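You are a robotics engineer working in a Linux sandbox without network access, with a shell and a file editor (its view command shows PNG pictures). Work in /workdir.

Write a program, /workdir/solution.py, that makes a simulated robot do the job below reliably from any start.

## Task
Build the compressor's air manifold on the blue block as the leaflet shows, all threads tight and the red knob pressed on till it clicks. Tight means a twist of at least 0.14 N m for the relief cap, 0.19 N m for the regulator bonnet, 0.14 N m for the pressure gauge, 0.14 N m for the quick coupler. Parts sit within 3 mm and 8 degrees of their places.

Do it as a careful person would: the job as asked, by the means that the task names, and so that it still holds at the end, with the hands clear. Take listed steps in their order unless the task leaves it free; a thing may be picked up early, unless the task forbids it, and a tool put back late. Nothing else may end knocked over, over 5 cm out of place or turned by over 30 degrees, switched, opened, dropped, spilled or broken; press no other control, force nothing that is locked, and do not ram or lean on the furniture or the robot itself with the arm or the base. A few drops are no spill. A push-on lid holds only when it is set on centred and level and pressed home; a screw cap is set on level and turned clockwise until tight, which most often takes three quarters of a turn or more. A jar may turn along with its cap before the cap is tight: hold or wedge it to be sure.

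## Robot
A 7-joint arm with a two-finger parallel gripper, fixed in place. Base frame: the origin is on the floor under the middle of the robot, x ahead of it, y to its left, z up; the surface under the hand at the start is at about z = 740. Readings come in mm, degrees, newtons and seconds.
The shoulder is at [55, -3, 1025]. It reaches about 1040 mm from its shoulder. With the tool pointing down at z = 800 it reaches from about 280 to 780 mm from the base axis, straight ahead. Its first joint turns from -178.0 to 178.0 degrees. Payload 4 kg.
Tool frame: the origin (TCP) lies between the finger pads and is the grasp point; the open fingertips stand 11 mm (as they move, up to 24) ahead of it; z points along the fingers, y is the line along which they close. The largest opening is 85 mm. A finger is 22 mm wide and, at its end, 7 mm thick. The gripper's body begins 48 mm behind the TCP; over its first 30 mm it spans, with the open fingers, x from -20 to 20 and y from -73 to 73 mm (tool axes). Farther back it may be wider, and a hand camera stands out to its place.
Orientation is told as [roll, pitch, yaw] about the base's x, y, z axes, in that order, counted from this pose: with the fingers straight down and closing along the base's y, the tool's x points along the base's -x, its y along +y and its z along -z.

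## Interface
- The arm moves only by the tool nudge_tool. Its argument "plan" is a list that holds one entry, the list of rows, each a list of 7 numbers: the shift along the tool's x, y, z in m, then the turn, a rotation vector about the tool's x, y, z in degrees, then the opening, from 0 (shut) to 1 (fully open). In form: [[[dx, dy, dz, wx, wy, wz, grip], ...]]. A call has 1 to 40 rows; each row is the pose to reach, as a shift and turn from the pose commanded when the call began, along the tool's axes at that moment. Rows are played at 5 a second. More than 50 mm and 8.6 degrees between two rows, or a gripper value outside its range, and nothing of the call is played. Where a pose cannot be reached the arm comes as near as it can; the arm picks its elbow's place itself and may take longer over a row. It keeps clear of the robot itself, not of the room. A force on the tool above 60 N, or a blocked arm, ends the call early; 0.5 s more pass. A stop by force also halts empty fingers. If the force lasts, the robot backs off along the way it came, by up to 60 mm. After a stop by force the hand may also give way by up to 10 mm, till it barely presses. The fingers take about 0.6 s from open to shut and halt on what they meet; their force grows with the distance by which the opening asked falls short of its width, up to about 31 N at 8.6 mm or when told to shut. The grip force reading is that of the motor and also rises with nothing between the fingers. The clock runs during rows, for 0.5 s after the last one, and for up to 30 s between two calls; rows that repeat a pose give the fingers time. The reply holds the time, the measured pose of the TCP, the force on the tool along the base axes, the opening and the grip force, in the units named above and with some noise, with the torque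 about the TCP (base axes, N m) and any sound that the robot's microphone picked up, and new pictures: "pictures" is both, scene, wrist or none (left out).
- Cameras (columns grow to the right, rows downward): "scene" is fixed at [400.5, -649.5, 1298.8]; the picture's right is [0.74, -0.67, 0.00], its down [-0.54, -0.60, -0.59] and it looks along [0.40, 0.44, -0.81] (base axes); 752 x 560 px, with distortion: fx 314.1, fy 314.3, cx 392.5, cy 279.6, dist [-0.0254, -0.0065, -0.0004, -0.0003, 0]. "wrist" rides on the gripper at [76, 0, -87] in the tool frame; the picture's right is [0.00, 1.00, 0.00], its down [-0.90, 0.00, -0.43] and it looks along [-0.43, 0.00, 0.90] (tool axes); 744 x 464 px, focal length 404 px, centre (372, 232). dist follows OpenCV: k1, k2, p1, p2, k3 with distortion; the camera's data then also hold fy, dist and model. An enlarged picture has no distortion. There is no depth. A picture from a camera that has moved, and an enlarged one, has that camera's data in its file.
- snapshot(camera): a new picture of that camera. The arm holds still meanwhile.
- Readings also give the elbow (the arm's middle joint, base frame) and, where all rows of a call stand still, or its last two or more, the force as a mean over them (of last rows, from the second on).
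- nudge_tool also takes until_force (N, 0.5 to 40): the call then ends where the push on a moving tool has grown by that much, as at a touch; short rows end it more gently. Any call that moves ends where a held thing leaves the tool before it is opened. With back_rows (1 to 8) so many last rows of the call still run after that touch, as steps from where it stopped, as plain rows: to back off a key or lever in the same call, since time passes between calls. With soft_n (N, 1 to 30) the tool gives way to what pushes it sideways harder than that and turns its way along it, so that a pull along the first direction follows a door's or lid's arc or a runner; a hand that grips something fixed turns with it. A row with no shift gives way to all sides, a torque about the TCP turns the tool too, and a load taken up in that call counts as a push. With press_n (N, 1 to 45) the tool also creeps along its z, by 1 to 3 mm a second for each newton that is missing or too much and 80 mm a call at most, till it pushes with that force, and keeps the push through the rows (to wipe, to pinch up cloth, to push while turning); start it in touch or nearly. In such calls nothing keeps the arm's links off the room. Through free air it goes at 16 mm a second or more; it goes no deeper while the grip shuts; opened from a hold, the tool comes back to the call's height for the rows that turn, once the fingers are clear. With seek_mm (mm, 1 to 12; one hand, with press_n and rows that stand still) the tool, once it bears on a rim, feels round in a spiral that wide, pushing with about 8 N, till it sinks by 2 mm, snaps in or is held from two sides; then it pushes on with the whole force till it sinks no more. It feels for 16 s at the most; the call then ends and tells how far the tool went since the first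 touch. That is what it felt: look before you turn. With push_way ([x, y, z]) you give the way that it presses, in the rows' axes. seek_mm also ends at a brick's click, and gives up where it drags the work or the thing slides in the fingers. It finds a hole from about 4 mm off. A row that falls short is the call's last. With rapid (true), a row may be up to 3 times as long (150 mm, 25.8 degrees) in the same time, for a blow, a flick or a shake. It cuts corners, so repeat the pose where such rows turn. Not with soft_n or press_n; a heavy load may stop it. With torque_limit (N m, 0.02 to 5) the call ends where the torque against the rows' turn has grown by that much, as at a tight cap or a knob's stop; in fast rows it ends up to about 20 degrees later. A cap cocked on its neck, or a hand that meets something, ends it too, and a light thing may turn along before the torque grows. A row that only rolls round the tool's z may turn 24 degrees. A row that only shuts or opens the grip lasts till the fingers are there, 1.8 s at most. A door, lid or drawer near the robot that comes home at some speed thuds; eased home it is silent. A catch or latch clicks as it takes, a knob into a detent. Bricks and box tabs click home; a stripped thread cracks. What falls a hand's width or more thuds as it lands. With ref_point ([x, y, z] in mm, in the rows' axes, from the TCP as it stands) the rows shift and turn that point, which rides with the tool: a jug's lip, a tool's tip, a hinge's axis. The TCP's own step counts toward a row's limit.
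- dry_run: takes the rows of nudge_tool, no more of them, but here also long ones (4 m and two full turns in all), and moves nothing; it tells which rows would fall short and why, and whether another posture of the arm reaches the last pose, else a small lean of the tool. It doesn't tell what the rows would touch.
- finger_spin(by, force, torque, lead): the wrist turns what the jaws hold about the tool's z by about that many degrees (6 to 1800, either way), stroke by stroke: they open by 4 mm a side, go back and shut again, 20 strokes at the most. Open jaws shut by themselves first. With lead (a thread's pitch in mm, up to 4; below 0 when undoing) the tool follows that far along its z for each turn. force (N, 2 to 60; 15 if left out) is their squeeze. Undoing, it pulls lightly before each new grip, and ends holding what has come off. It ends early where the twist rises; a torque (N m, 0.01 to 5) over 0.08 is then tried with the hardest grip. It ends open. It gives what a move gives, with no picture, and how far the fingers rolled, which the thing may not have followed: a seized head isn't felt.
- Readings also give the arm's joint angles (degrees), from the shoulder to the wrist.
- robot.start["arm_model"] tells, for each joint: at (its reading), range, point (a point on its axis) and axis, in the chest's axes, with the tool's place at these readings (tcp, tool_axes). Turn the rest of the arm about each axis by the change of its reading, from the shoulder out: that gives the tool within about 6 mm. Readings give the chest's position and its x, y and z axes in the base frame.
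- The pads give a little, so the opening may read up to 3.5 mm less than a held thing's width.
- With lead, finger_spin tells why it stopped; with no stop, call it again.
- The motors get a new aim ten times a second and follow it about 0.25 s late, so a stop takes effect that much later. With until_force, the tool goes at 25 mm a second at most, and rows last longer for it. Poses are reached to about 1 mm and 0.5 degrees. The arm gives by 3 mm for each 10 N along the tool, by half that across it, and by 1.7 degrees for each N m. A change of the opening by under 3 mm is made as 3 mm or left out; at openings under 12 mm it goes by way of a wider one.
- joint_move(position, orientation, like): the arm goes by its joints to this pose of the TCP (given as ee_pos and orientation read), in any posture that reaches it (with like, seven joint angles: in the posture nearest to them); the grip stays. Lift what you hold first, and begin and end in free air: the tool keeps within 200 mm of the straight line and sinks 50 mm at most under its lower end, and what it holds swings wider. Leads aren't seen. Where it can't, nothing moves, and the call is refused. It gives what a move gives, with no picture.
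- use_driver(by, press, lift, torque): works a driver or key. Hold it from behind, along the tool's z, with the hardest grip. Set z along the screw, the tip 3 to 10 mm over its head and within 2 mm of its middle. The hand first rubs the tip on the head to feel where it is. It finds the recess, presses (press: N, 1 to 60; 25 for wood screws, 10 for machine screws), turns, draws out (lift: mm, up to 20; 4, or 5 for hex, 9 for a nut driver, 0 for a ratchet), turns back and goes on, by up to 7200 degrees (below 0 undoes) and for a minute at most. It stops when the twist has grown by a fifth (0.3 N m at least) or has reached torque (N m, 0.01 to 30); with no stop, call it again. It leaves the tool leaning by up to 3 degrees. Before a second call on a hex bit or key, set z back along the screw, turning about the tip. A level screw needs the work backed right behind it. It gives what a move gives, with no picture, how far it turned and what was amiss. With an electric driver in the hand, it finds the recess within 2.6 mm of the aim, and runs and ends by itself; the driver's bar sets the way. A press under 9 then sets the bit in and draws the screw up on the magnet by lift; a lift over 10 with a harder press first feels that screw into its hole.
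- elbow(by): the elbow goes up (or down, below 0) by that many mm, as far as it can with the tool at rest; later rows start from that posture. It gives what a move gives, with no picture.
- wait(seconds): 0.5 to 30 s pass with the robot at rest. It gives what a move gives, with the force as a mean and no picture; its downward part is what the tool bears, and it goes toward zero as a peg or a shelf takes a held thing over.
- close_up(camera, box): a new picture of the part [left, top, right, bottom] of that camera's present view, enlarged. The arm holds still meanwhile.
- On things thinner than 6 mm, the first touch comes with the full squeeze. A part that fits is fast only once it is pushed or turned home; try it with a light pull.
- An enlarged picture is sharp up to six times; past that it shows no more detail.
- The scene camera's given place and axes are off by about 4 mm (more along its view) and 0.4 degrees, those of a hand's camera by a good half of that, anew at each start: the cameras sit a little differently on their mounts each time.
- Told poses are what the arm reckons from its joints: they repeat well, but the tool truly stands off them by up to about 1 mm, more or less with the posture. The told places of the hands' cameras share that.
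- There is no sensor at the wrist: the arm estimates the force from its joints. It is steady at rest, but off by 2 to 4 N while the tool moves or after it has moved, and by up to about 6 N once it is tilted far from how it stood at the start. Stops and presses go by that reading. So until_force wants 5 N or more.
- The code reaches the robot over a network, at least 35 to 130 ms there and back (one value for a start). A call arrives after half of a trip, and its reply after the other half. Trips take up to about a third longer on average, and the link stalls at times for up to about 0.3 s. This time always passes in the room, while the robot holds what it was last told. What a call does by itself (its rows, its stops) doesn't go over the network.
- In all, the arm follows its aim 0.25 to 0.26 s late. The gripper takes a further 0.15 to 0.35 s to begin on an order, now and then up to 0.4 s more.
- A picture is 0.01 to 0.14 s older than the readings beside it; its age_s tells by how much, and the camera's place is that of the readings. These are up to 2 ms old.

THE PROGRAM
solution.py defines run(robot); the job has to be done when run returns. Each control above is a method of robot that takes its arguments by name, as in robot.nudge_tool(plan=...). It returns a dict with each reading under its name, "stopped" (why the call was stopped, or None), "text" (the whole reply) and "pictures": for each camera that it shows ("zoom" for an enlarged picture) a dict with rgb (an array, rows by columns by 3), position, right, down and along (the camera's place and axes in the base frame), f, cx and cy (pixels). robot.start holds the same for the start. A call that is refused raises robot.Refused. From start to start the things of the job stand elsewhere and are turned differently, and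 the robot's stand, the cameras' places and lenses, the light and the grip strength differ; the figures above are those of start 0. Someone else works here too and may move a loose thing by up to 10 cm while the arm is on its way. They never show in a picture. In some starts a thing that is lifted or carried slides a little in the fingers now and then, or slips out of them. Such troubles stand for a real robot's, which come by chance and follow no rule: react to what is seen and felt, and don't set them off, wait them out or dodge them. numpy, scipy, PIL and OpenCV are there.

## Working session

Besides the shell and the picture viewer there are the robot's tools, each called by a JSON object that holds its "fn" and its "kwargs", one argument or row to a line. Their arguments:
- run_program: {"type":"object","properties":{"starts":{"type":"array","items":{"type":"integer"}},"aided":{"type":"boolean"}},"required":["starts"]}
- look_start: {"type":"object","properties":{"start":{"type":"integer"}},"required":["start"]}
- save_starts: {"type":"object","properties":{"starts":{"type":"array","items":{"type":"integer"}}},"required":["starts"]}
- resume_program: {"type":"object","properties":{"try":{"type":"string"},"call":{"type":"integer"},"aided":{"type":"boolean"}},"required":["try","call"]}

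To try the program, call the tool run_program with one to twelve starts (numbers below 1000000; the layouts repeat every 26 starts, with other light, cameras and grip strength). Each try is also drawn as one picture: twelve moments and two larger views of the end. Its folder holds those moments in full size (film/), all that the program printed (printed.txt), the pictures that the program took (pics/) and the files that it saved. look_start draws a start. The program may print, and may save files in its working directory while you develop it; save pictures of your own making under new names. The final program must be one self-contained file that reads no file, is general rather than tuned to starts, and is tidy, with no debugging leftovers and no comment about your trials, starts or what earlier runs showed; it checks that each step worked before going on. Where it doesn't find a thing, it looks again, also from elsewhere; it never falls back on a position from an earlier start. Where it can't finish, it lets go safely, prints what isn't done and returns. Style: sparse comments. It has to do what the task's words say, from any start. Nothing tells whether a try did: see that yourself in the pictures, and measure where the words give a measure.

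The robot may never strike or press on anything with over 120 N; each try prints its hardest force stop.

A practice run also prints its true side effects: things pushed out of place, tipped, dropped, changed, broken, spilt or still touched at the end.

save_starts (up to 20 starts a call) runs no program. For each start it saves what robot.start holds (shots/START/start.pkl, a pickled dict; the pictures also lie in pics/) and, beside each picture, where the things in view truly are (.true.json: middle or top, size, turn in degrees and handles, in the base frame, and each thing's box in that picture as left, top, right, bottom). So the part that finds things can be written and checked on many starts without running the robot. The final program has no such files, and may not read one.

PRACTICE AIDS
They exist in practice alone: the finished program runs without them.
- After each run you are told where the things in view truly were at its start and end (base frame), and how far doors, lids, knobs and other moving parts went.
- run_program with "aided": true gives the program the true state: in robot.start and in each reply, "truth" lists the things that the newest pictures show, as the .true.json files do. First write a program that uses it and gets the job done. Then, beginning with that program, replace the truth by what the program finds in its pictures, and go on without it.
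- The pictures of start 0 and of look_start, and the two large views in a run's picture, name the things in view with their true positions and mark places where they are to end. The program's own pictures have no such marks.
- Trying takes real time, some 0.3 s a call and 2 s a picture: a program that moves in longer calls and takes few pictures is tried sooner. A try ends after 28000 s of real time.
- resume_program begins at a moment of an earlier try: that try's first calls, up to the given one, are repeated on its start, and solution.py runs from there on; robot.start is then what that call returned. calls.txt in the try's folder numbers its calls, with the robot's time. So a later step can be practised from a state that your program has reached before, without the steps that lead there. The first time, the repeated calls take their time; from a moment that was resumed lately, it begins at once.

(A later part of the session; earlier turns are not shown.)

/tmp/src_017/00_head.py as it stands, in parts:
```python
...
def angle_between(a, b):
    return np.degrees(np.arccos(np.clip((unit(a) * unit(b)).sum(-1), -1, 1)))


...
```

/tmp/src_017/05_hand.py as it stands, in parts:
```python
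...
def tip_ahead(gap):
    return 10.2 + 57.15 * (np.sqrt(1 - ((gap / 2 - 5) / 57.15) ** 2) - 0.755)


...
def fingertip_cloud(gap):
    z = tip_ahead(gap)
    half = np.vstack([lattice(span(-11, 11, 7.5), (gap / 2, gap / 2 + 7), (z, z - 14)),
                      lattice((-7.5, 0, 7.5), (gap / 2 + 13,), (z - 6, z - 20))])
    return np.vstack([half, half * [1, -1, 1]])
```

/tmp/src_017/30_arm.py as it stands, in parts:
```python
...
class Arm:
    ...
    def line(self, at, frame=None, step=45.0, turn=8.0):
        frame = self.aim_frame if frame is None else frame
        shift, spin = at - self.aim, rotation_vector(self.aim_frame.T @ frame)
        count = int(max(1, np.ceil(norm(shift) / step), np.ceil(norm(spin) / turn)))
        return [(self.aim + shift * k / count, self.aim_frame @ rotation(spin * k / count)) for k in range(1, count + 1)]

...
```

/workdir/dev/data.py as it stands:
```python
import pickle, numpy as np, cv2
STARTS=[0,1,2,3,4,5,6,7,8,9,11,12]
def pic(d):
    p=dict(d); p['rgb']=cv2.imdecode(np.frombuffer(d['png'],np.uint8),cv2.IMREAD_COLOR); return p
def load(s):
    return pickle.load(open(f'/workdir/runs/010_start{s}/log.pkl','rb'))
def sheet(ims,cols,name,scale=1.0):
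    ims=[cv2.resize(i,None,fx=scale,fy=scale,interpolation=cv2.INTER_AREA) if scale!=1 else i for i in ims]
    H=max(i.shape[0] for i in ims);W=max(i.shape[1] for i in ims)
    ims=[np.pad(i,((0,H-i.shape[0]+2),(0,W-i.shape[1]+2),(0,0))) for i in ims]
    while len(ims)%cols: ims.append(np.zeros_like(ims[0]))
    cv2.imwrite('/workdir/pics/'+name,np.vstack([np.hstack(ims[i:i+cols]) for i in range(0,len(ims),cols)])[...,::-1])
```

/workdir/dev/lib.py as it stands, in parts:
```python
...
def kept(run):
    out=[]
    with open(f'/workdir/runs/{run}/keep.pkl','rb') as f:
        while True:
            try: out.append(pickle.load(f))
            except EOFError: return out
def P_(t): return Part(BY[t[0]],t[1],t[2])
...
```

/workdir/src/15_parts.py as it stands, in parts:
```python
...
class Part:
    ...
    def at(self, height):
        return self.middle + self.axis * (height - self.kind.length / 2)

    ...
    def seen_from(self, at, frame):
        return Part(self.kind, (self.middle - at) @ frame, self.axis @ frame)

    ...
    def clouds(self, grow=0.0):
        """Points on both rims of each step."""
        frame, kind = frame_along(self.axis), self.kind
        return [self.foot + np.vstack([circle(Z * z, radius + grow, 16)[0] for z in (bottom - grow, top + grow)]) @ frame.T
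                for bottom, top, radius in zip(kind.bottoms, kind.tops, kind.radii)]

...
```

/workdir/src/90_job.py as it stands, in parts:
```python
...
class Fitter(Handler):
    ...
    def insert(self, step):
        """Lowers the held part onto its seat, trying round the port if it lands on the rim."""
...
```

View /workdir/pics/a.png

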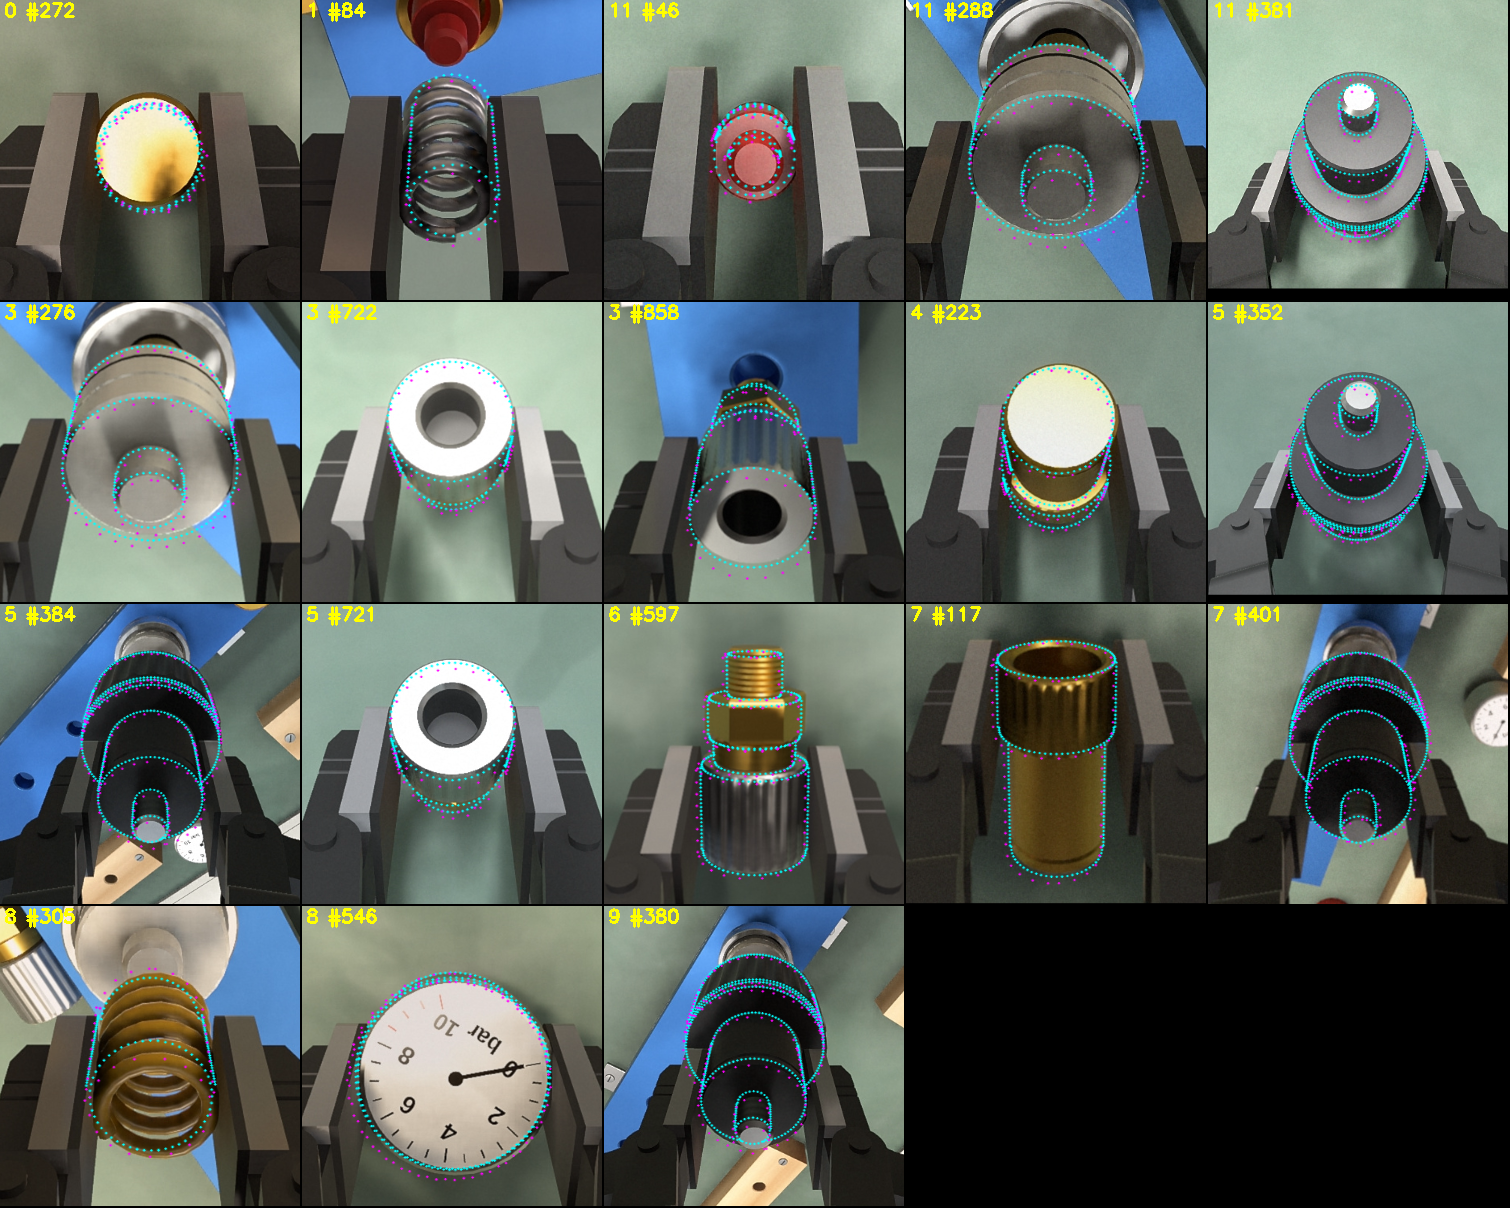

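```bash
cd /workdir && cat > /tmp/q.py <<'E'
import sys; sys.path.insert(0,'/workdir/dev')
from lib import *
np.set_printoptions(precision=1,suppress=True,linewidth=220)
for s,calls in ((0,(627,)),(3,(663,)),(8,(800,)),(4,(161,)),(1,None),(12,None)):
    for k in kept(f'019_start{s}'):
        if k['tag']!='hover' or (calls and k['call'] not in calls) or (not calls and P_(k['part']).tilt<20): continue
        S=k['state']; p=P_(k['part']); r=p.kind.radii[p.kind.hold]
        tips=S['at']+fingertip_cloud(2*r)@S['frame'].T; table=S['block'][0][2]-36
        top=np.vstack(p.clouds())[:,2].max()
        for hov in np.arange(35,70,.1):
            if abs(max(35,top+6-(tips[:,2].min()-hov))-hov)<.11: break
        h=p.seen_from(S['at']-Z*hov,S['frame']); line=np.arange(p.kind.bottoms[p.kind.hold]+.5,p.kind.tops[p.kind.hold]); t=h.at(line[:,None])
        ins=np.minimum(11-abs(t[:,0]),tip_ahead(2*r)-t[:,2])
        print(s,k['call'],p.kind.name,'lean',round(angle_between(S['frame'][:,2],-Z)),'slant',round(angle_between(h.axis,-Z)),'inset',ins.max().round(1),'len',(ins>0).sum(),'tips z',round(tips[:,2].min()-hov-table,1),'closing z',S['frame'][2,1].round(2))
E
python3 /tmp/q.py; grep -E "^ *(7[0-9][0-9]|8[0-4][0-9])\." runs/019_start9/log.txt | cut -c1-170 | tail -22
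```

```text
0 627 quick coupler lean 0 slant 90 inset 1.9 len 15 tips z 10.8 closing z 0.0
3 663 quick coupler lean 38 slant 52 inset 6.0 len 18 tips z 3.8 closing z -0.0
8 800 quick coupler lean 37 slant 53 inset 5.7 len 18 tips z 4.2 closing z 0.0
4 161 relief cap lean 4 slant 90 inset -4.2 len 0 tips z 9.8 closing z -0.0
1 102 relief cap lean 34 slant 60 inset -8.6 len 0 tips z 4.9 closing z 0.0
1 118 relief cap lean 34 slant 60 inset -5.2 len 0 tips z 4.5 closing z 0.0
1 315 regulator bonnet lean 48 slant 60 inset 10.9 len 13 tips z -5.3 closing z -0.0
1 412 regulator knob lean 45 slant 135 inset 10.7 len 19 tips z 5.9 closing z -0.0
1 439 regulator knob lean 37 slant 53 inset -4.4 len 0 tips z -26.1 closing z -0.01
1 587 quick coupler lean 30 slant 60 inset 4.8 len 16 tips z 5.7 closing z -0.0
1 690 quick coupler lean 38 slant 52 inset 5.9 len 18 tips z 3.8 closing z 0.0
12 36 relief poppet lean 15 slant 105 inset 2.8 len 14 tips z 2.6 closing z 0.0
12 64 relief poppet lean 37 slant 53 inset 2.9 len 6 tips z 1.9 closing z -0.0
12 157 relief cap lean 34 slant 60 inset -5.7 len 0 tips z 5.2 closing z 0.0
12 351 regulator bonnet lean 18 slant 90 inset 8.0 len 9 tips z -11.0 closing z -0.0
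12 381 regulator bonnet lean 55 slant 53 inset 10.9 len 22 tips z -7.8 closing z 0.0
12 598 quick coupler lean 0 slant 90 inset 2.6 len 15 tips z 9.9 closing z -0.01
12 628 quick coupler lean 38 slant 52 inset 6.1 len 18 tips z 3.9 closing z -0.0
12 726 quick coupler lean 30 slant 120 inset 5.5 len 18 tips z 4.7 closing z -0.0
12 756 quick coupler lean 38 slant 52 inset 5.7 len 17 tips z 4.3 closing z -0.0
 734.5 #457 press [-0.09 -0.65 -4.3 ] [-2.1  1.5  1.7] True
 737.7 #459 ===== pressure gauge
 742.9 #462   recognise pressure gauge 1.26
 749.6 #465   recognise pressure gauge 1.23
 749.6 #466 inspect pressure gauge tb [ 1.4 -0.  -2. ] tilt 180/180 moved [-0.4 -0.2 -0. ]
 756.2 #471   hover share 0.68 agree 0.67 [ 0.36  0.79 -0.  ] tb [ 1.  -0.8 -2. ] tilt 180/180
 767.3 #479 pick pressure gauge cost 4.06 lean 60 slant 120 w 41.8 gap 41.9 grip 44.9 J [ 12.  90.  75.  54. -19.  56. -85.]
 771.4 #481   held  [-0.75  0.45 -1.42] tip 0.12 [0.96 0.95] tb [-0.1  1.3 -2. ] tilt 90/90 gap 41.9
 786.7 #492   recognise pressure gauge 1.25
 790.6 #495   recognise pressure gauge 1.05
 790.6 #496   STOCK gone ['pressure gauge'] new [] missing ['pressure gauge']
 790.6 #496 inspect pressure gauge LOST
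 800.2 #501   STOCK gone [] new [] missing ['pressure gauge']
 821.0 #518   STOCK gone [] new [] missing ['pressure gauge']
 821.0 #518 SEARCH pressure gauge ['pressure gauge']
 832.5 #523   STOCK gone [] new [('pressure gauge', 'tb [ 1.  -0.3 -1.9] tilt 90/90')] missing []
 832.5 #523 SEARCH pressure gauge []
 836.1 #526   recognise pressure gauge 1.28
 840.0 #529   recognise pressure gauge 1.11
 840.0 #530   STOCK gone ['pressure gauge'] new [] missing ['pressure gauge']
 840.0 #530 inspect pressure gauge LOST
 848.8 #535   STOCK gone [] new [] missing ['pressure gauge']
```

```bash
cd /workdir && grep -E "knob" runs/019_start4/log.txt | grep -v recognise | cut -c1-150; echo; grep -E "knob" runs/019_start1/log.txt | cut -c1-150;  grep -h "pick regulator knob" runs/019_start*/log.txt | cut -c1-90; grep -h "STOCK gone \['" runs/019_start[0-8]*/log.txt | cut -c1-150
```

```text
 777.5 #508 ===== regulator knob
 785.1 #513 inspect regulator knob tb [ 0.6  0.2 -1.8] tilt 0/0 moved [-0.8 -0.4  0. ]
 801.4 #523 pick regulator knob cost 3.45 lean 38 slant 38 w 38.4 gap 37.6 grip 28.9 J [-30.  73.   6.  38. -11.  32.   8.]
 823.8 #538 inspect regulator knob tb [-0.6  1.2 -1.8] tilt 0/180 moved [ 0.9 -0.8 -0. ]
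 841.5 #551 pick regulator knob cost 3.39 lean 45 slant 135 w 38.4 gap 37.6 grip 29.1 J [-51.  53.  -8.  97. -36.  62. -32.]
 868.5 #568 inspect regulator knob tb [-1.2  0.3 -2.5] tilt 90/90 moved [ 8.5  1.2 -0. ]
 889.9 #582 pick regulator knob cost 3.49 lean 37 slant 52 w 38.4 gap 36.8 grip 28.7 J [-23.  54.  28.  92. -48.  78. -17.]
 911.0 #596 inspect regulator knob tb [-0.3  0.4 -1.8] tilt 0/180 moved [-0.4 -1.9  0. ]
 928.4 #609 pick regulator knob cost 3.38 lean 45 slant 135 w 38.4 gap 36.8 grip 29.1 J [-56.  50. -10. 107. -44.  52. -32.]
 955.5 #626 inspect regulator knob tb [-0.3  0.3 -1.5] tilt 90/90 moved [ 0.6  1.2 -0. ]
 977.1 #640 pick regulator knob cost 3.49 lean 37 slant 52 w 38.4 gap 36.8 grip 28.9 J [-27.  52.  20.  92. -42.  75. -19.]
 998.6 #654 inspect regulator knob tb [-0.4  0.9 -1.8] tilt 0/180 moved [-0.3 -2.4 -0. ]
1016.7 #667 pick regulator knob cost 3.39 lean 45 slant 135 w 38.4 gap 37.6 grip 28.6 J [-63.  53. -22. 103. -31.  50. -42.]
1033.8 #677 TROUBLE the regulator knob will not stand upright
1036.5 #679 ===== regulator knob
1043.7 #684 inspect regulator knob tb [-0.5 -0.3 -2.5] tilt 90/90 moved [7.8 1.8 0. ]
1065.7 #698 pick regulator knob cost 3.49 lean 38 slant 52 w 38.4 gap 36.8 grip 28.5 J [-26.  53.  22.  90. -44.  77. -19.]
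1086.7 #712 inspect regulator knob tb [-0.3 -0.2 -1.8] tilt 0/0 moved [ 0.6 -1.3  0. ]
1103.2 #725 pick regulator knob cost 1.91 lean 0 slant 0 w 38.4 gap 36.8 grip 28.6 J [-21.  36.  -3. 111.   2.  33. -74.]
1119.7 #738 insert regulator knob shift [0. 0.] off [-0.23  0.3  -1.2 ] foot -1.2 [-1.4 -0.7  4.8]

 665.1 #401 ===== regulator knob
 673.4 #405   recognise regulator knob 1.93
 673.4 #406 inspect regulator knob tb [-0.8 -0.6 -1.2] tilt 0/180 moved [-1.   0.3  0. ]
 694.1 #420 pick regulator knob cost 3.57 lean 45 slant 135 w 38.4 gap 37.5 grip 25.7 J [-56.  66.  31.  67.  23.  30.  97.]
 713.8 #432   recognise regulator knob 1.75
 713.8 #433 inspect regulator knob tb [-1.4 -0.2 -0.9] tilt 90/90 moved [ 4.3 -3.3  0. ]
 736.1 #447 pick regulator knob cost 3.5 lean 38 slant 53 w 38.4 gap 37.5 grip 25.5 J [-70.  54.  26.  88. -48.  79. -20.]
 757.7 #460   recognise regulator knob 1.96
 757.7 #461 inspect regulator knob tb [-1.5  0.2 -1.2] tilt 0/0 moved [0.4 0.3 0. ]
 775.3 #474 pick regulator knob cost 1.82 lean 0 slant 0 w 38.4 gap 38.1 grip 26.4 J [-68.  38.  -5. 107.   5.  36. -70.]
 789.6 #485 insert regulator knob shift [0. 0.] off [ 0.43  0.44 -1.5 ] foot -1.5 [-3.8  1.7  6.1]
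 799.8 #512 pick regulator knob cost 1.88 lean 0 slant 0 w 38.4 gap 37.6 grip 30.9 J [-11.
 694.1 #420 pick regulator knob cost 3.57 lean 45 slant 135 w 38.4 gap 37.5 grip 25.7 J [-
 736.1 #447 pick regulator knob cost 3.5 lean 38 slant 53 w 38.4 gap 37.5 grip 25.5 J [-70
 775.3 #474 pick regulator knob cost 1.82 lean 0 slant 0 w 38.4 gap 38.1 grip 26.4 J [-68.
 770.3 #472 pick regulator knob cost 1.8 lean 0 slant 0 w 38.4 gap 38.0 grip 27.6 J [-25. 
 763.9 #484 pick regulator knob cost 1.88 lean 0 slant 0 w 38.4 gap 37.6 grip 26.9 J [-21.
 794.7 #498 pick regulator knob cost 2.1 lean 8 slant 8 w 38.4 gap 38.1 grip 23.0 J [-29. 
 831.9 #525 pick regulator knob cost 1.97 lean 0 slant 0 w 38.4 gap 36.6 grip 22.8 J [ -2.
 717.5 #453 pick regulator knob cost 3.96 lean 38 slant 38 w 38.4 gap 38.0 grip 26.0 J [-2
 754.4 #480 pick regulator knob cost 1.72 lean 0 slant 0 w 38.4 gap 38.0 grip 25.5 J [-30.
 801.4 #523 pick regulator knob cost 3.45 lean 38 slant 38 w 38.4 gap 37.6 grip 28.9 J [-3
 841.5 #551 pick regulator knob cost 3.39 lean 45 slant 135 w 38.4 gap 37.6 grip 29.1 J [-
 889.9 #582 pick regulator knob cost 3.49 lean 37 slant 52 w 38.4 gap 36.8 grip 28.7 J [-2
 928.4 #609 pick regulator knob cost 3.38 lean 45 slant 135 w 38.4 gap 36.8 grip 29.1 J [-
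 977.1 #640 pick regulator knob cost 3.49 lean 37 slant 52 w 38.4 gap 36.8 grip 28.9 J [-2
1016.7 #667 pick regulator knob cost 3.39 lean 45 slant 135 w 38.4 gap 37.6 grip 28.6 J [-
1065.7 #698 pick regulator knob cost 3.49 lean 38 slant 52 w 38.4 gap 36.8 grip 28.5 J [-2
1103.2 #725 pick regulator knob cost 1.91 lean 0 slant 0 w 38.4 gap 36.8 grip 28.6 J [-21.
 714.2 #437 pick regulator knob cost 2.0 lean 0 slant 0 w 38.4 gap 37.2 grip 42.7 J [ 12. 
 809.2 #481 pick regulator knob cost 1.85 lean 0 slant 0 w 38.4 gap 37.2 grip 36.6 J [-38.
 745.2 #453 pick regulator knob cost 2.16 lean 15 slant 15 w 38.4 gap 37.6 grip 41.7 J [-3
 777.4 #477 pick regulator knob cost 1.82 lean 0 slant 0 w 38.4 gap 38.0 grip 41.8 J [-20.
 759.5 #482 pick regulator knob cost 2.89 lean 30 slant 30 w 38.4 gap 36.6 grip 28.1 J [-2
 792.3 #508 pick regulator knob cost 1.66 lean 0 slant 0 w 38.4 gap 37.7 grip 27.9 J [-41.
 703.6 #437 pick regulator knob cost 2.38 lean 0 slant 0 w 38.4 gap 38.1 grip 45.3 J [-7. 
 490.9 #312   STOCK gone ['pressure gauge'] new [] missing ['pressure gauge']
  61.0 #31   STOCK gone ['small spring'] new [] missing ['small spring']
 261.9 #179   STOCK gone ['pressure gauge'] new [('relief cap', 'tb [-0.6 -0.5 -1.9] tilt 94/94'), ('pressure gauge', 'tb [-0.2 -0.2 -1.2] tilt 90/90'
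```

```bash
cd /workdir && cat build.sh && wc -l src/*.py && ls
```

```text
#!/bin/bash
# ./build.sh -> final (dev hooks stripped); ./build.sh dev/trace.py [...] -> with hooks and extras
cd /workdir
if [ -n "$1" ]; then cat src/*.py "$@" > solution.py
else cat src/*.py | python3 -c "
import sys,re
s=sys.stdin.read()
s=s.replace('    def note(self, *a, **k):\n        pass\n\n','')
s=re.sub(r'(?m)^ *self\.note\(.*\n','',s)
sys.stdout.write(s)" > solution.py; fi
python3 -m py_compile solution.py && wc -l solution.py && (python3 -m pyflakes solution.py 2>/dev/null; true)
   97 src/00_head.py
   55 src/05_hand.py
  221 src/10_view.py
  146 src/15_parts.py
  301 src/20_world.py
  143 src/30_arm.py
  182 src/40_plan.py
  179 src/50_looking.py
  163 src/60_handling.py
  303 src/90_job.py
 1790 total
__pycache__
build.sh
dev
pics
runs
shots
show_truth.py
solution.py
src
start0
```

```bash
cd /workdir && cat src/00_head.py src/05_hand.py src/10_view.py src/15_parts.py
```

```text
"""Builds the air manifold: finds the block and the parts with the hand camera, then fits them in the leaflet's order."""
from functools import lru_cache

import cv2
import numpy as np
from scipy import ndimage
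from scipy.spatial import ConvexHull
from scipy.spatial.transform import Rotation

# Lengths are in mm, angles in degrees, forces in N, torques in N m.
X, Y, Z = np.eye(3)
TOOL_DOWN = np.diag([-1.0, 1.0, -1.0])
CAMERA_AT = np.array([76.0, 0.0, -87.0])
CAMERA_ALONG = np.array([-0.43, 0.0, 0.903])
UPPER_ARM, FOREARM, WRIST = 420.8, 314.3, 309.5
TABLE_GUESS = 740.0

BLOCK_HALF = np.array([152.5, 30.0])
BLOCK_HEIGHT = 36.0
RIM_HEIGHT = 14.0
# Ports: place along the block, height and radius of the mouth's edge.
PORTS = {
    'outer': (-127.5, 0.0, 7.97),
    'inner': (-77.6, 0.0, 7.97),
    'gauge': (-17.6, 0.0, 6.28),
    'regulator': (58.4, RIM_HEIGHT, 19.65),
    'relief': (124.8, RIM_HEIGHT, 7.78),
}
TABLE, BRASS, RED, BLACK, WHITE, STEEL, WOOD, BLUE, KNOWN = range(9)


class Trouble(Exception):
    pass


def unit(v):
    v = np.asarray(v, float)
    return v / np.maximum(np.linalg.norm(v, axis=-1, keepdims=True), 1e-12)


def norm(v):
    return np.linalg.norm(v, axis=-1)


def rotation(vector):
    return Rotation.from_rotvec(np.array(vector, float), degrees=True).as_matrix()


def rotation_vector(matrix):
    return Rotation.from_matrix(matrix).as_rotvec(degrees=True)


def angle_between(a, b):
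    return np.degrees(np.arccos(np.clip((unit(a) * unit(b)).sum(-1), -1, 1)))


def wrap(angle):
    return (angle + 180) % 360 - 180


def dot(a, b):
    return (a * b).sum(-1)


def over(value, limit):
    return np.maximum(value - limit, 0)


def heading(yaw):
    yaw = np.radians(yaw)
    return np.stack([np.cos(yaw), np.sin(yaw), np.zeros_like(yaw)], -1)


def yaw_of(v):
    return np.degrees(np.arctan2(v[..., 1], v[..., 0]))


def frame_along(z, near_x=None):
    z = unit(z)
    if near_x is None or norm(np.cross(z, near_x)) < 1e-6:
        near_x = X if abs(z[0]) < 0.9 else Y
    x = unit(near_x - z * (z @ near_x))
    return np.column_stack([x, np.cross(z, x), z])


def tool_frame(yaw, pitch=0.0):
    return rotation(Z * yaw) @ TOOL_DOWN @ rotation(Y * pitch)


def lattice(*axes):
    return np.stack(np.meshgrid(*axes, indexing='ij'), -1).reshape(-1, len(axes))


def span(low, high, step):
    return np.linspace(low, high, max(2, int(np.ceil(abs(high - low) / step)) + 1))


# ---------------------------------------------------------------- the gripper's shape

def tip_ahead(gap):
    return 10.2 + 57.15 * (np.sqrt(1 - ((gap / 2 - 5) / 57.15) ** 2) - 0.755)


def finger_bars(gap):
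    """One finger's links as bars in the tool's yz plane: both ends, half thickness, half width along x."""
    y, z = gap / 2, tip_ahead(gap)
    knuckle = np.interp(gap, (0, 43, 85), (55, 61, 62)), np.interp(gap, (0, 43, 85), (-63, -75, -87))
    return [((y + 3.5, z - 3.5), (y + 3.5, z - 34), 3.5, 11.0),
            ((y + 9.5, z - 9.5), (y + 9.5, z - 40), 3.5, 7.5),
            ((y + 8, z - 45), (y + 25.5, z - 51), 6.5, 14.0),
            ((y + 7.5, z - 44), (13, -77), 6.0, 19.5),
            ((y + 25.5, z - 51), knuckle, 6.5, 14.0)]


def finger_links(gap, grow=0.0, step=1e3):
    """Points on each link of both fingers, in the tool frame."""
    links = []
    for start, end, thick, wide in finger_bars(gap):
        start, end = np.array([0, *start]), np.array([0, *end])
        along, length = unit(end - start), norm(end - start)
        thick, wide = thick + grow, wide + grow
        grid = lattice(span(-wide, wide, step), (-thick, thick), span(-thick, length + thick, step))
        points = start + grid @ np.array([X, np.cross(along, X), along])
        links += [points, points * [1, -1, 1]]
    return links



def box_faces(spans, step):
    points = lattice(*(span(low, high, step) for low, high in spans))
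    return points[((points == points.min(0)) | (points == points.max(0))).any(1)]


@lru_cache(maxsize=None)
def hand_cloud(gap):
    """Points on the hand and wrist in the tool frame, and the room that each needs."""
    links = finger_links(gap, step=4.5)
    boxes = [((-15, 15), (-24, 24), (-70, -49)), ((-20, 20), (-42, 42), (-102, -72)), ((-55, -33), (-18, 18), (-118, -84)),
             ((38, 97), (-22, 22), (-118, -83)), ((38, 78), (-44, 44), (-166, -138))]
    groups = [(np.vstack(links[:4]), 0.8), (np.vstack(links[4:]), 2.5), (box_faces(boxes[0], 5), 2.5)]
    groups += [(box_faces(box, 9), 5.0) for box in boxes[1:]]
    groups += [(circle(Z * z, 40, 24)[0], 6.0) for z in span(-95, -165, 12)]
    groups += [(circle(Z * z, 50, 20)[0], 12.0) for z in span(-185, -WRIST - 50, 20)]
    return np.vstack([points for points, _ in groups]), np.concatenate([np.full(len(points), need) for points, need in groups])


def fingertip_cloud(gap):
    z = tip_ahead(gap)
    half = np.vstack([lattice(span(-11, 11, 7.5), (gap / 2, gap / 2 + 7), (z, z - 14)),
                      lattice((-7.5, 0, 7.5), (gap / 2 + 13,), (z - 6, z - 20))])
    return np.vstack([half, half * [1, -1, 1]])

# ---------------------------------------------------------------- pictures

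class View:
    """A picture with its camera; mount is the hand camera's error (shift and turn in its own axes)."""

    def __init__(self, picture, mount=np.zeros(6), gap=None):
        self.f, self.cx, self.cy = picture['f'], picture['cx'], picture['cy']
        self.rgb = np.ascontiguousarray(picture['rgb'][..., :3])
        if picture.get('dist') is not None:
            lens = np.array([[self.f, 0, self.cx], [0, picture.get('fy', self.f), self.cy], [0, 0, 1]])
            self.rgb = cv2.undistort(self.rgb, lens, np.array(picture['dist'], float))
        self.height, self.width = self.rgb.shape[:2]
        self.told_at = np.array(picture['position'], float)
        axes = np.column_stack([picture['right'], picture['down'], picture['along']])
        self.told_axes = Rotation.from_matrix(axes).as_matrix()
        self.set_mount(mount)
        self.tone = cv2.GaussianBlur(self.rgb.astype(np.float32), (0, 0), 0.8)
        self.free = np.ones((self.height, self.width), bool)
        if gap is not None:
            self.mask_fingers(gap)

    def set_mount(self, mount):
        self.at = self.told_at + self.told_axes @ mount[:3]
        self.axes = self.told_axes @ rotation(mount[3:])

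    def mask_fingers(self, gap):
        along = unit(CAMERA_ALONG)
        tool = self.told_axes @ np.array([Y, np.cross(along, Y), along])
        tcp = self.told_at - tool @ CAMERA_AT
        mask = np.zeros((self.height, self.width), np.uint8)
        for link in finger_links(gap, grow=0.4):
            self.cover(mask, tcp + link @ tool.T)
        self.free = mask == 0

    def project(self, points):
        local = (points - self.at) @ self.axes
        return local[..., :2] / np.maximum(local[..., 2:], 1.0) * self.f + [self.cx, self.cy]

    def scale(self, point):
        return self.f / np.maximum((point - self.at) @ self.axes[:, 2], 1.0)

    def on_level(self, pixels, z):
        flat = (np.asarray(pixels, float) - [self.cx, self.cy]) / self.f
        rays = np.concatenate([flat, np.ones_like(flat[..., :1])], -1) @ self.axes.T
        return self.at + rays * ((z - self.at[2]) / np.minimum(rays[..., 2:], -1e-3))

    def lookup(self, pixels):
        """Rows, columns and whether the pixels are in sight."""
        u, v = np.rint(pixels[..., 0]).astype(int), np.rint(pixels[..., 1]).astype(int)
        inside = (u >= 1) & (u < self.width - 1) & (v >= 1) & (v < self.height - 1)
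        u, v = np.clip(u, 0, self.width - 1), np.clip(v, 0, self.height - 1)
        return v, u, inside & self.free[v, u]

    def shades(self):
        """Redness, blueness and lightness on a logarithmic scale."""
        logs = np.log(self.tone + 6)
        return np.dstack([logs[..., 0] - logs[..., 1], logs[..., 2] - logs[..., 1], logs.max(-1)])

    def colours(self, table):
        """Each pixel's material, judged against the table's shade."""
        shades = self.shades()
        like_table = self.free & (abs(shades[..., :2] - table[:2]).max(-1) < 0.06)
        if like_table.mean() > 0.1:
            table = np.median(shades[like_table][::7], 0)
        red, blue, light = cv2.split(shades - table)
        tests = [(~self.free, KNOWN), ((red > 0.45) & (blue > -0.22), RED),
                 ((red > 0.03) & (blue < -0.12 - 0.85 * red), BRASS), ((blue > 0.15) & (red < -0.05), BLUE),
                 (light < -1.45, BLACK), (red - blue > 0.21, WOOD), (self.tone[..., 0] > 245, WHITE), (red + blue < 0.1, TABLE),
                 (light < -0.5, BLACK), (light > 0.3, WHITE)]
        return np.select(*zip(*tests), STEEL).astype(np.uint8)

    def cover(self, mask, points, value=1):
        """Fills the outline of a convex cloud of points."""
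        points = points[(points - self.at) @ self.axes[:, 2] > 20]
        if len(points) > 2:
            cv2.fillConvexPoly(mask, cv2.convexHull(self.project(points).round().astype(np.int32)), value)

    def find_edges(self, points, tangents, reach):
        """The strongest edge near each model point: its offset in mm, its strength and the offset's gradient."""
        pixels = self.project(points)
        along = unit(self.project(points + 0.05 * tangents) - pixels)
        normal = np.column_stack([-along[:, 1], along[:, 0]])
        scale = self.scale(points)
        reach = max(reach * np.median(scale), 1.5)
        steps = np.arange(-np.ceil(reach) - 2, np.ceil(reach) + 2.1, 0.5)
        line = pixels[:, None] + normal[:, None] * steps[:, None]
        profile = 0
        for side in (-1.5, 0.0, 1.5):
            at = (line + side * along[:, None]).astype(np.float32)
            profile = profile + cv2.remap(self.tone, at[..., 0], at[..., 1], cv2.INTER_LINEAR) / 3
        change = profile[:, 2:] - profile[:, :-2]
        grey = change.mean(-1, keepdims=True)
        slope = np.sqrt(grey[..., 0] ** 2 + 3 * ((change - grey) ** 2).sum(-1))
        slope = slope * self.lookup(line[:, 1:-1])[2]
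        left, mid, right = slope[:, :-2], slope[:, 1:-1], slope[:, 2:]
        steps = steps[2:-2]
        merit = np.sqrt(mid) * np.exp(-0.5 * (steps / reach) ** 2) * (mid >= left) * (mid > right) * (left * right > 0)
        rows, best = np.arange(len(points)), merit.argmax(1)
        a, b, c = left[rows, best], mid[rows, best], right[rows, best]
        offset = steps[best] + 0.25 * (a - c) / np.minimum(a - 2 * b + c, -1e-6)
        found = (merit[rows, best] > 0) & self.lookup(pixels)[2]
        flat = (pixels - [self.cx, self.cy]) / self.f
        gradient = np.column_stack([normal, -(normal * flat).sum(1)]) @ self.axes.T
        return np.where(found, offset / scale, 0.0), b * found, gradient


def table_shade(views):
    """The commonest shade in the views."""
    shades = np.vstack([view.shades()[view.free][::11] for view in views])
    shade = np.median(shades, 0)
    for _ in range(5):
        shade = np.median(shades[abs(shades[:, :2] - shade[:2]).max(1) < 0.06], 0)
    return shade


def circle(centre, radius, count=48):
    angles = np.arange(count) * 360.0 / count
    return centre + radius * heading(angles), heading(angles + 90)


def robust_solve(jacobian, offset, weight, reach, prior, pull):
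    """Reweighted least squares step with a Gaussian prior."""
    step = np.zeros(jacobian.shape[1])
    for _ in range(5):
        w = weight / (1 + ((offset - jacobian @ step) / (0.4 * reach)) ** 2) ** 2
        step = np.linalg.solve((jacobian * w[:, None]).T @ jacobian + prior, (jacobian.T * w) @ offset + prior @ pull)
    return step


# ---------------------------------------------------------------- the block

class Block:
    """Middle of the top face, and the heading from the couplers' end to the relief valve's."""

    def __init__(self, centre, yaw):
        self.centre, self.yaw = np.array(centre, float), yaw

    @property
    def axes(self):
        return rotation(Z * self.yaw)

    @property
    def table(self):
        return self.centre[2] - BLOCK_HEIGHT

    def place(self, local):
        return self.centre + np.asarray(local, float) @ self.axes.T

    def port(self, name):
        return self.place(X * PORTS[name][0])

    def edges(self):
        pieces = [circle(np.array([along, 0, height]), radius) for along, height, radius in PORTS.values()]
        for side in (-1, 1):
            for run, across, k in ((X, Y, 0), (Y, X, 1)):
                steps = span(2 - BLOCK_HALF[k], BLOCK_HALF[k] - 2, 2.0)[:, None]
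                pieces.append((steps * run + side * BLOCK_HALF[1 - k] * across, np.tile(run, (len(steps), 1))))
        points, tangents = (np.vstack(p) for p in zip(*pieces))
        return self.place(points), tangents @ self.axes.T


def blue_mask(rgb):
    r, g, b = cv2.split(cv2.GaussianBlur(rgb.astype(np.float32), (0, 0), 1.0))
    return (b > 1.3 * r + 8) & (b > 1.08 * g)


def spot_block(view):
    """A first guess of the block from a picture that shows all of it."""
    level = TABLE_GUESS + BLOCK_HEIGHT
    blue = blue_mask(view.rgb)
    labels, count = ndimage.label(ndimage.binary_opening(blue))
    best, best_miss = None, 45.0
    for index in np.nonzero(np.bincount(labels.ravel())[1:] > 150)[0] + 1:
        pixels = np.argwhere(labels == index)[:, ::-1]
        flat = view.on_level(pixels, level)[:, :2].astype(np.float32)
        corners = cv2.boxPoints(cv2.minAreaRect(flat))
        length, width = sorted((corners[1] - corners[0], corners[2] - corners[1]), key=norm, reverse=True)
        middle = np.append(corners.mean(0), level)
        # The sides show too and shift the outline toward the camera.
        skirt = (middle - view.at) * BLOCK_HEIGHT / (view.at[2] - level + BLOCK_HEIGHT) * [1, 1, 0]
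        miss = sum(abs(norm(side) - 2 * half - abs(unit(side) @ skirt[:2]))
                   for side, half in ((length, BLOCK_HALF[0]), (width, BLOCK_HALF[1])))
        if miss < best_miss:
            best, best_miss = Block(middle + skirt / 2, float(yaw_of(length))), miss
    if best is not None:
        cups = [circle(best.place([side * PORTS['regulator'][0], 0, 8]), 13)[0] for side in (1, -1)]
        covered = [blue[view.lookup(view.project(cup))[:2]].mean() for cup in cups]
        best.yaw += 180 * (covered[0] > covered[1])
    return best


def fit_block(block, views, mount, reaches, slack=(30, 30, 3, 10), mount_slack=(1e-3, 1e-3), hidden=None):
    """Fits the block, and the camera's mount with it, to the edges; gives the share of edges that agree."""
    block, mount = Block(block.centre, block.yaw), np.array(mount, float)
    prior = np.diag(1 / np.concatenate([slack, np.repeat(mount_slack, 3)]) ** 2)
    moved = np.zeros(10)
    for reach in reaches:
        points, tangents = block.edges()
        rows = []
        for view in views:
            view.set_mount(mount)
            offset, strength, gradient = view.find_edges(points, tangents, reach)
            turn = np.radians(np.cross(points - block.centre, gradient)[:, 2])
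            swing = np.radians(np.cross(points - view.at, gradient))
            weight = strength / (strength + 6) * min(1.0, view.scale(block.centre) / 3)
            seen = view.lookup(view.project(points))[2]
            if hidden is not None:
                seen &= ~hidden(view.at, points)
            rows.append(np.column_stack([gradient, turn, -gradient @ view.axes, -swing @ view.axes, offset, weight])[seen])
        rows = np.vstack(rows)
        step = robust_solve(rows[:, :10], rows[:, 10], rows[:, 11], reach, prior, -moved)
        moved += step
        block.centre += step[:3]
        block.yaw += step[3]
        mount += step[4:]
    for view in views:
        view.set_mount(mount)
    agree = (abs(rows[:, 10] - rows[:, :10] @ step) < 0.5) & (rows[:, 11] > 0.1)
    return block, mount, agree.mean() if len(rows) > 60 else 0.0



# ---------------------------------------------------------------- the parts

class Kind:
    """A turned shape, the way up that it is fitted, from the foot: each step's top, radius and colour.

    hold is the step to grip, tips the height at which the fingers end when it is fitted, tilts the ways it can lie.
    """

    def __init__(self, name, steps, hold=0, tips=0.0, tilts=(90.0,), bevel=0.3):
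        self.name, self.hold, self.tips, self.tilts, self.bevel = name, hold, tips, tilts, bevel
        self.tops, self.radii, self.colours = (np.array(column) for column in zip(*steps))
        self.bottoms = np.append(0.0, self.tops[:-1])
        self.length, self.radius, self.width = self.tops[-1], self.radii.max(), 2 * self.radii[hold]
        self.reach = np.hypot(self.length / 2, self.radius)

    def rest_height(self, axis):
        """Height of the middle over the surface that the part rests on."""
        ends = np.stack([self.bottoms, self.tops]) - self.length / 2
        return (self.radii * np.sqrt(max(0.0, 1 - axis[2] ** 2)) - ends * axis[2]).max()


POPPET = Kind('relief poppet', [(2.7, 6.3, BLACK), (18.2, 6.1, RED), (26, 3.65, RED)], hold=1, tips=12)
SMALL_SPRING = Kind('small spring', [(24, 6.1, STEEL)], hold=0, tips=11)
CAP = Kind('relief cap', [(18, 14.15, BRASS), (50, 11.75, BRASS)], hold=0, tips=8, tilts=(94.2,))
PIN = Kind('valve pin', [(17, 5.0, BRASS), (20.4, 8.45, BLACK), (30.4, 8.45, BRASS), (31, 8.0, BRASS)], hold=2, tips=24)
PISTON = Kind('regulator piston', [(23.5, 18.05, WHITE), (32, 6.85, WHITE)], hold=0, tips=15, tilts=(90, 144.2))
LARGE_SPRING = Kind('large spring', [(32, 10.55, BRASS)], hold=0, tips=15, bevel=0.7)
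BONNET = Kind('regulator bonnet', [(28.4, 26.3, BLACK), (33.4, 25.6, BLACK), (63.1, 16.0, BLACK), (75, 5, STEEL)],
              hold=2, tips=42, tilts=(107.7, 90))
KNOB = Kind('regulator knob', [(21, 19.2, RED), (23.7, 19.1, RED), (25, 18.15, RED)], hold=0, tips=7)
GAUGE = Kind('pressure gauge', [(10, 4.9, BRASS), (17.6, 7.5, BRASS), (39.2, 20.9, STEEL), (40, 20.35, WHITE)],
             hold=2, tips=21, tilts=(90, 48.2))
COUPLER = Kind('quick coupler', [(10, 6.3, BRASS), (19.8, 10.75, BRASS), (25.9, 9.55, BRASS), (48, 12.65, STEEL)], hold=3, tips=28)
KINDS = (POPPET, SMALL_SPRING, CAP, PIN, PISTON, LARGE_SPRING, BONNET, KNOB, GAUGE, COUPLER, COUPLER)


class Part:
    def __init__(self, kind, middle, axis):
        self.kind, self.middle, self.axis = kind, np.array(middle, float), unit(axis)
        self.reach = kind.reach

    @classmethod
    def standing(cls, kind, foot):
        return cls(kind, foot + Z * kind.length / 2, Z)

    @classmethod
    def resting(cls, kind, spot, axis):
        return cls(kind, spot + Z * kind.rest_height(axis), axis)

    def at(self, height):
        return self.middle + self.axis * (height - self.kind.length / 2)

    @property
    def foot(self):
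        return self.at(0.0)

    @property
    def tilt(self):
        return angle_between(self.axis, Z)

    def seen_from(self, at, frame):
        return Part(self.kind, (self.middle - at) @ frame, self.axis @ frame)

    def carried_to(self, at, frame):
        return Part(self.kind, at + frame @ self.middle, frame @ self.axis)

    def moved(self, shift, turn=np.zeros(3), pivot=None):
        pivot = self.middle if pivot is None else pivot
        return self.seen_from(pivot, np.eye(3)).carried_to(pivot + shift, rotation(turn))

    def distance(self, points):
        shift = points - self.foot
        height = shift @ self.axis
        radius = np.sqrt(np.maximum((shift * shift).sum(-1) - height ** 2, 0))
        kind = self.kind
        out = radius[..., None] - kind.radii
        past = np.maximum(kind.bottoms - height[..., None], height[..., None] - kind.tops)
        return (np.hypot(np.maximum(out, 0), np.maximum(past, 0)) + np.minimum(np.maximum(out, past), 0)).min(-1)

    def pierce(self, eye, points, shrink=0.0):
        """Where the rays from the eye through the points (at 1) enter each step; infinite where they miss it."""
        frame, kind = frame_along(self.axis), self.kind
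        start, rays = (eye - self.foot) @ frame, (points - eye) @ frame
        a = (rays[:, :2] ** 2).sum(1, keepdims=True) + 1e-9
        b = rays[:, :2] @ start[:2, None]
        root = b * b - a * (start[:2] @ start[:2] - (kind.radii - shrink) ** 2)
        wide = np.sqrt(np.maximum(root, 0))
        rise = np.where(abs(rays[:, 2:]) < 1e-9, 1e-9, rays[:, 2:])
        low, high = (kind.bottoms + shrink - start[2]) / rise, (kind.tops - shrink - start[2]) / rise
        enter = np.maximum((-b - wide) / a, np.minimum(low, high))
        leave = np.minimum((-b + wide) / a, np.maximum(low, high))
        return np.where((root > 0) & (enter < leave), enter, np.inf)

    def hides(self, eye, points, shrink=0.3):
        return self.pierce(eye, points, shrink).min(1) < 1

    def clouds(self, grow=0.0):
        """Points on both rims of each step."""
        frame, kind = frame_along(self.axis), self.kind
        return [self.foot + np.vstack([circle(Z * z, radius + grow, 16)[0] for z in (bottom - grow, top + grow)]) @ frame.T
                for bottom, top, radius in zip(kind.bottoms, kind.tops, kind.radii)]

    def edges(self, eye):
        """Points and tangents on the outline and the rims that can be seen from the eye."""
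        frame, kind = frame_along(self.axis, eye - self.middle), self.kind
        away, bevel = ((eye - self.foot) @ frame)[0], kind.bevel
        pieces = []
        for bottom, top, radius in zip(kind.bottoms, kind.tops, kind.radii):
            pieces += [circle(Z * z, radius - bevel, int(5 * radius)) for z in (bottom + bevel, top - bevel)]
            if away > 2 * radius:
                heights = span(bottom + 1, top - 1, 1.0)[:, None] * Z
                for side in (-1, 1):
                    rim = radius * heading(side * np.degrees(np.arccos(radius / away)))
                    pieces.append((rim + heights, np.tile(Z, (len(heights), 1))))
        points, tangents = (np.vstack(p) @ frame.T for p in zip(*pieces))
        points = points + self.foot
        seen = self.pierce(eye, points, bevel + 0.03).min(1) > 1
        return points[seen], tangents[seen]


def fit_part(part, views, reaches, slack, frame=np.eye(3), hidden=None, pivot=None):
    """Fits a part to the edges; slack is how far it may shift along and turn about the frame's axes."""
    prior = np.diag(1 / np.array(slack, float) ** 2)
    moved, pivot = np.zeros(6), part.middle if pivot is None else pivot
    for reach in reaches:
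        rows = []
        for view in views:
            points, tangents = part.edges(view.at)
            seen = view.lookup(view.project(points))[2]
            if hidden is not None:
                seen &= ~hidden(view.at, points)
            if seen.sum() > 5:
                offset, strength, gradient = view.find_edges(points[seen], tangents[seen], reach)
                turn = np.radians(np.cross(points[seen] - pivot, gradient))
                weight = strength / (strength + 4) * min(1.0, view.scale(part.middle) / 3)
                rows.append(np.column_stack([gradient @ frame, turn @ frame, offset, weight, strength]))
        if not rows:
            return part, 0.0
        rows = np.vstack(rows)
        step = robust_solve(rows[:, :6], rows[:, 6], rows[:, 7], reach, prior, -moved)
        moved += step
        part, pivot = part.moved(frame @ step[:3], frame @ step[3:], pivot), pivot + frame @ step[:3]
    agree = (abs(rows[:, 6] - rows[:, :6] @ step) < 0.45) & (rows[:, 8] > 3)
    return part, agree.mean()
```

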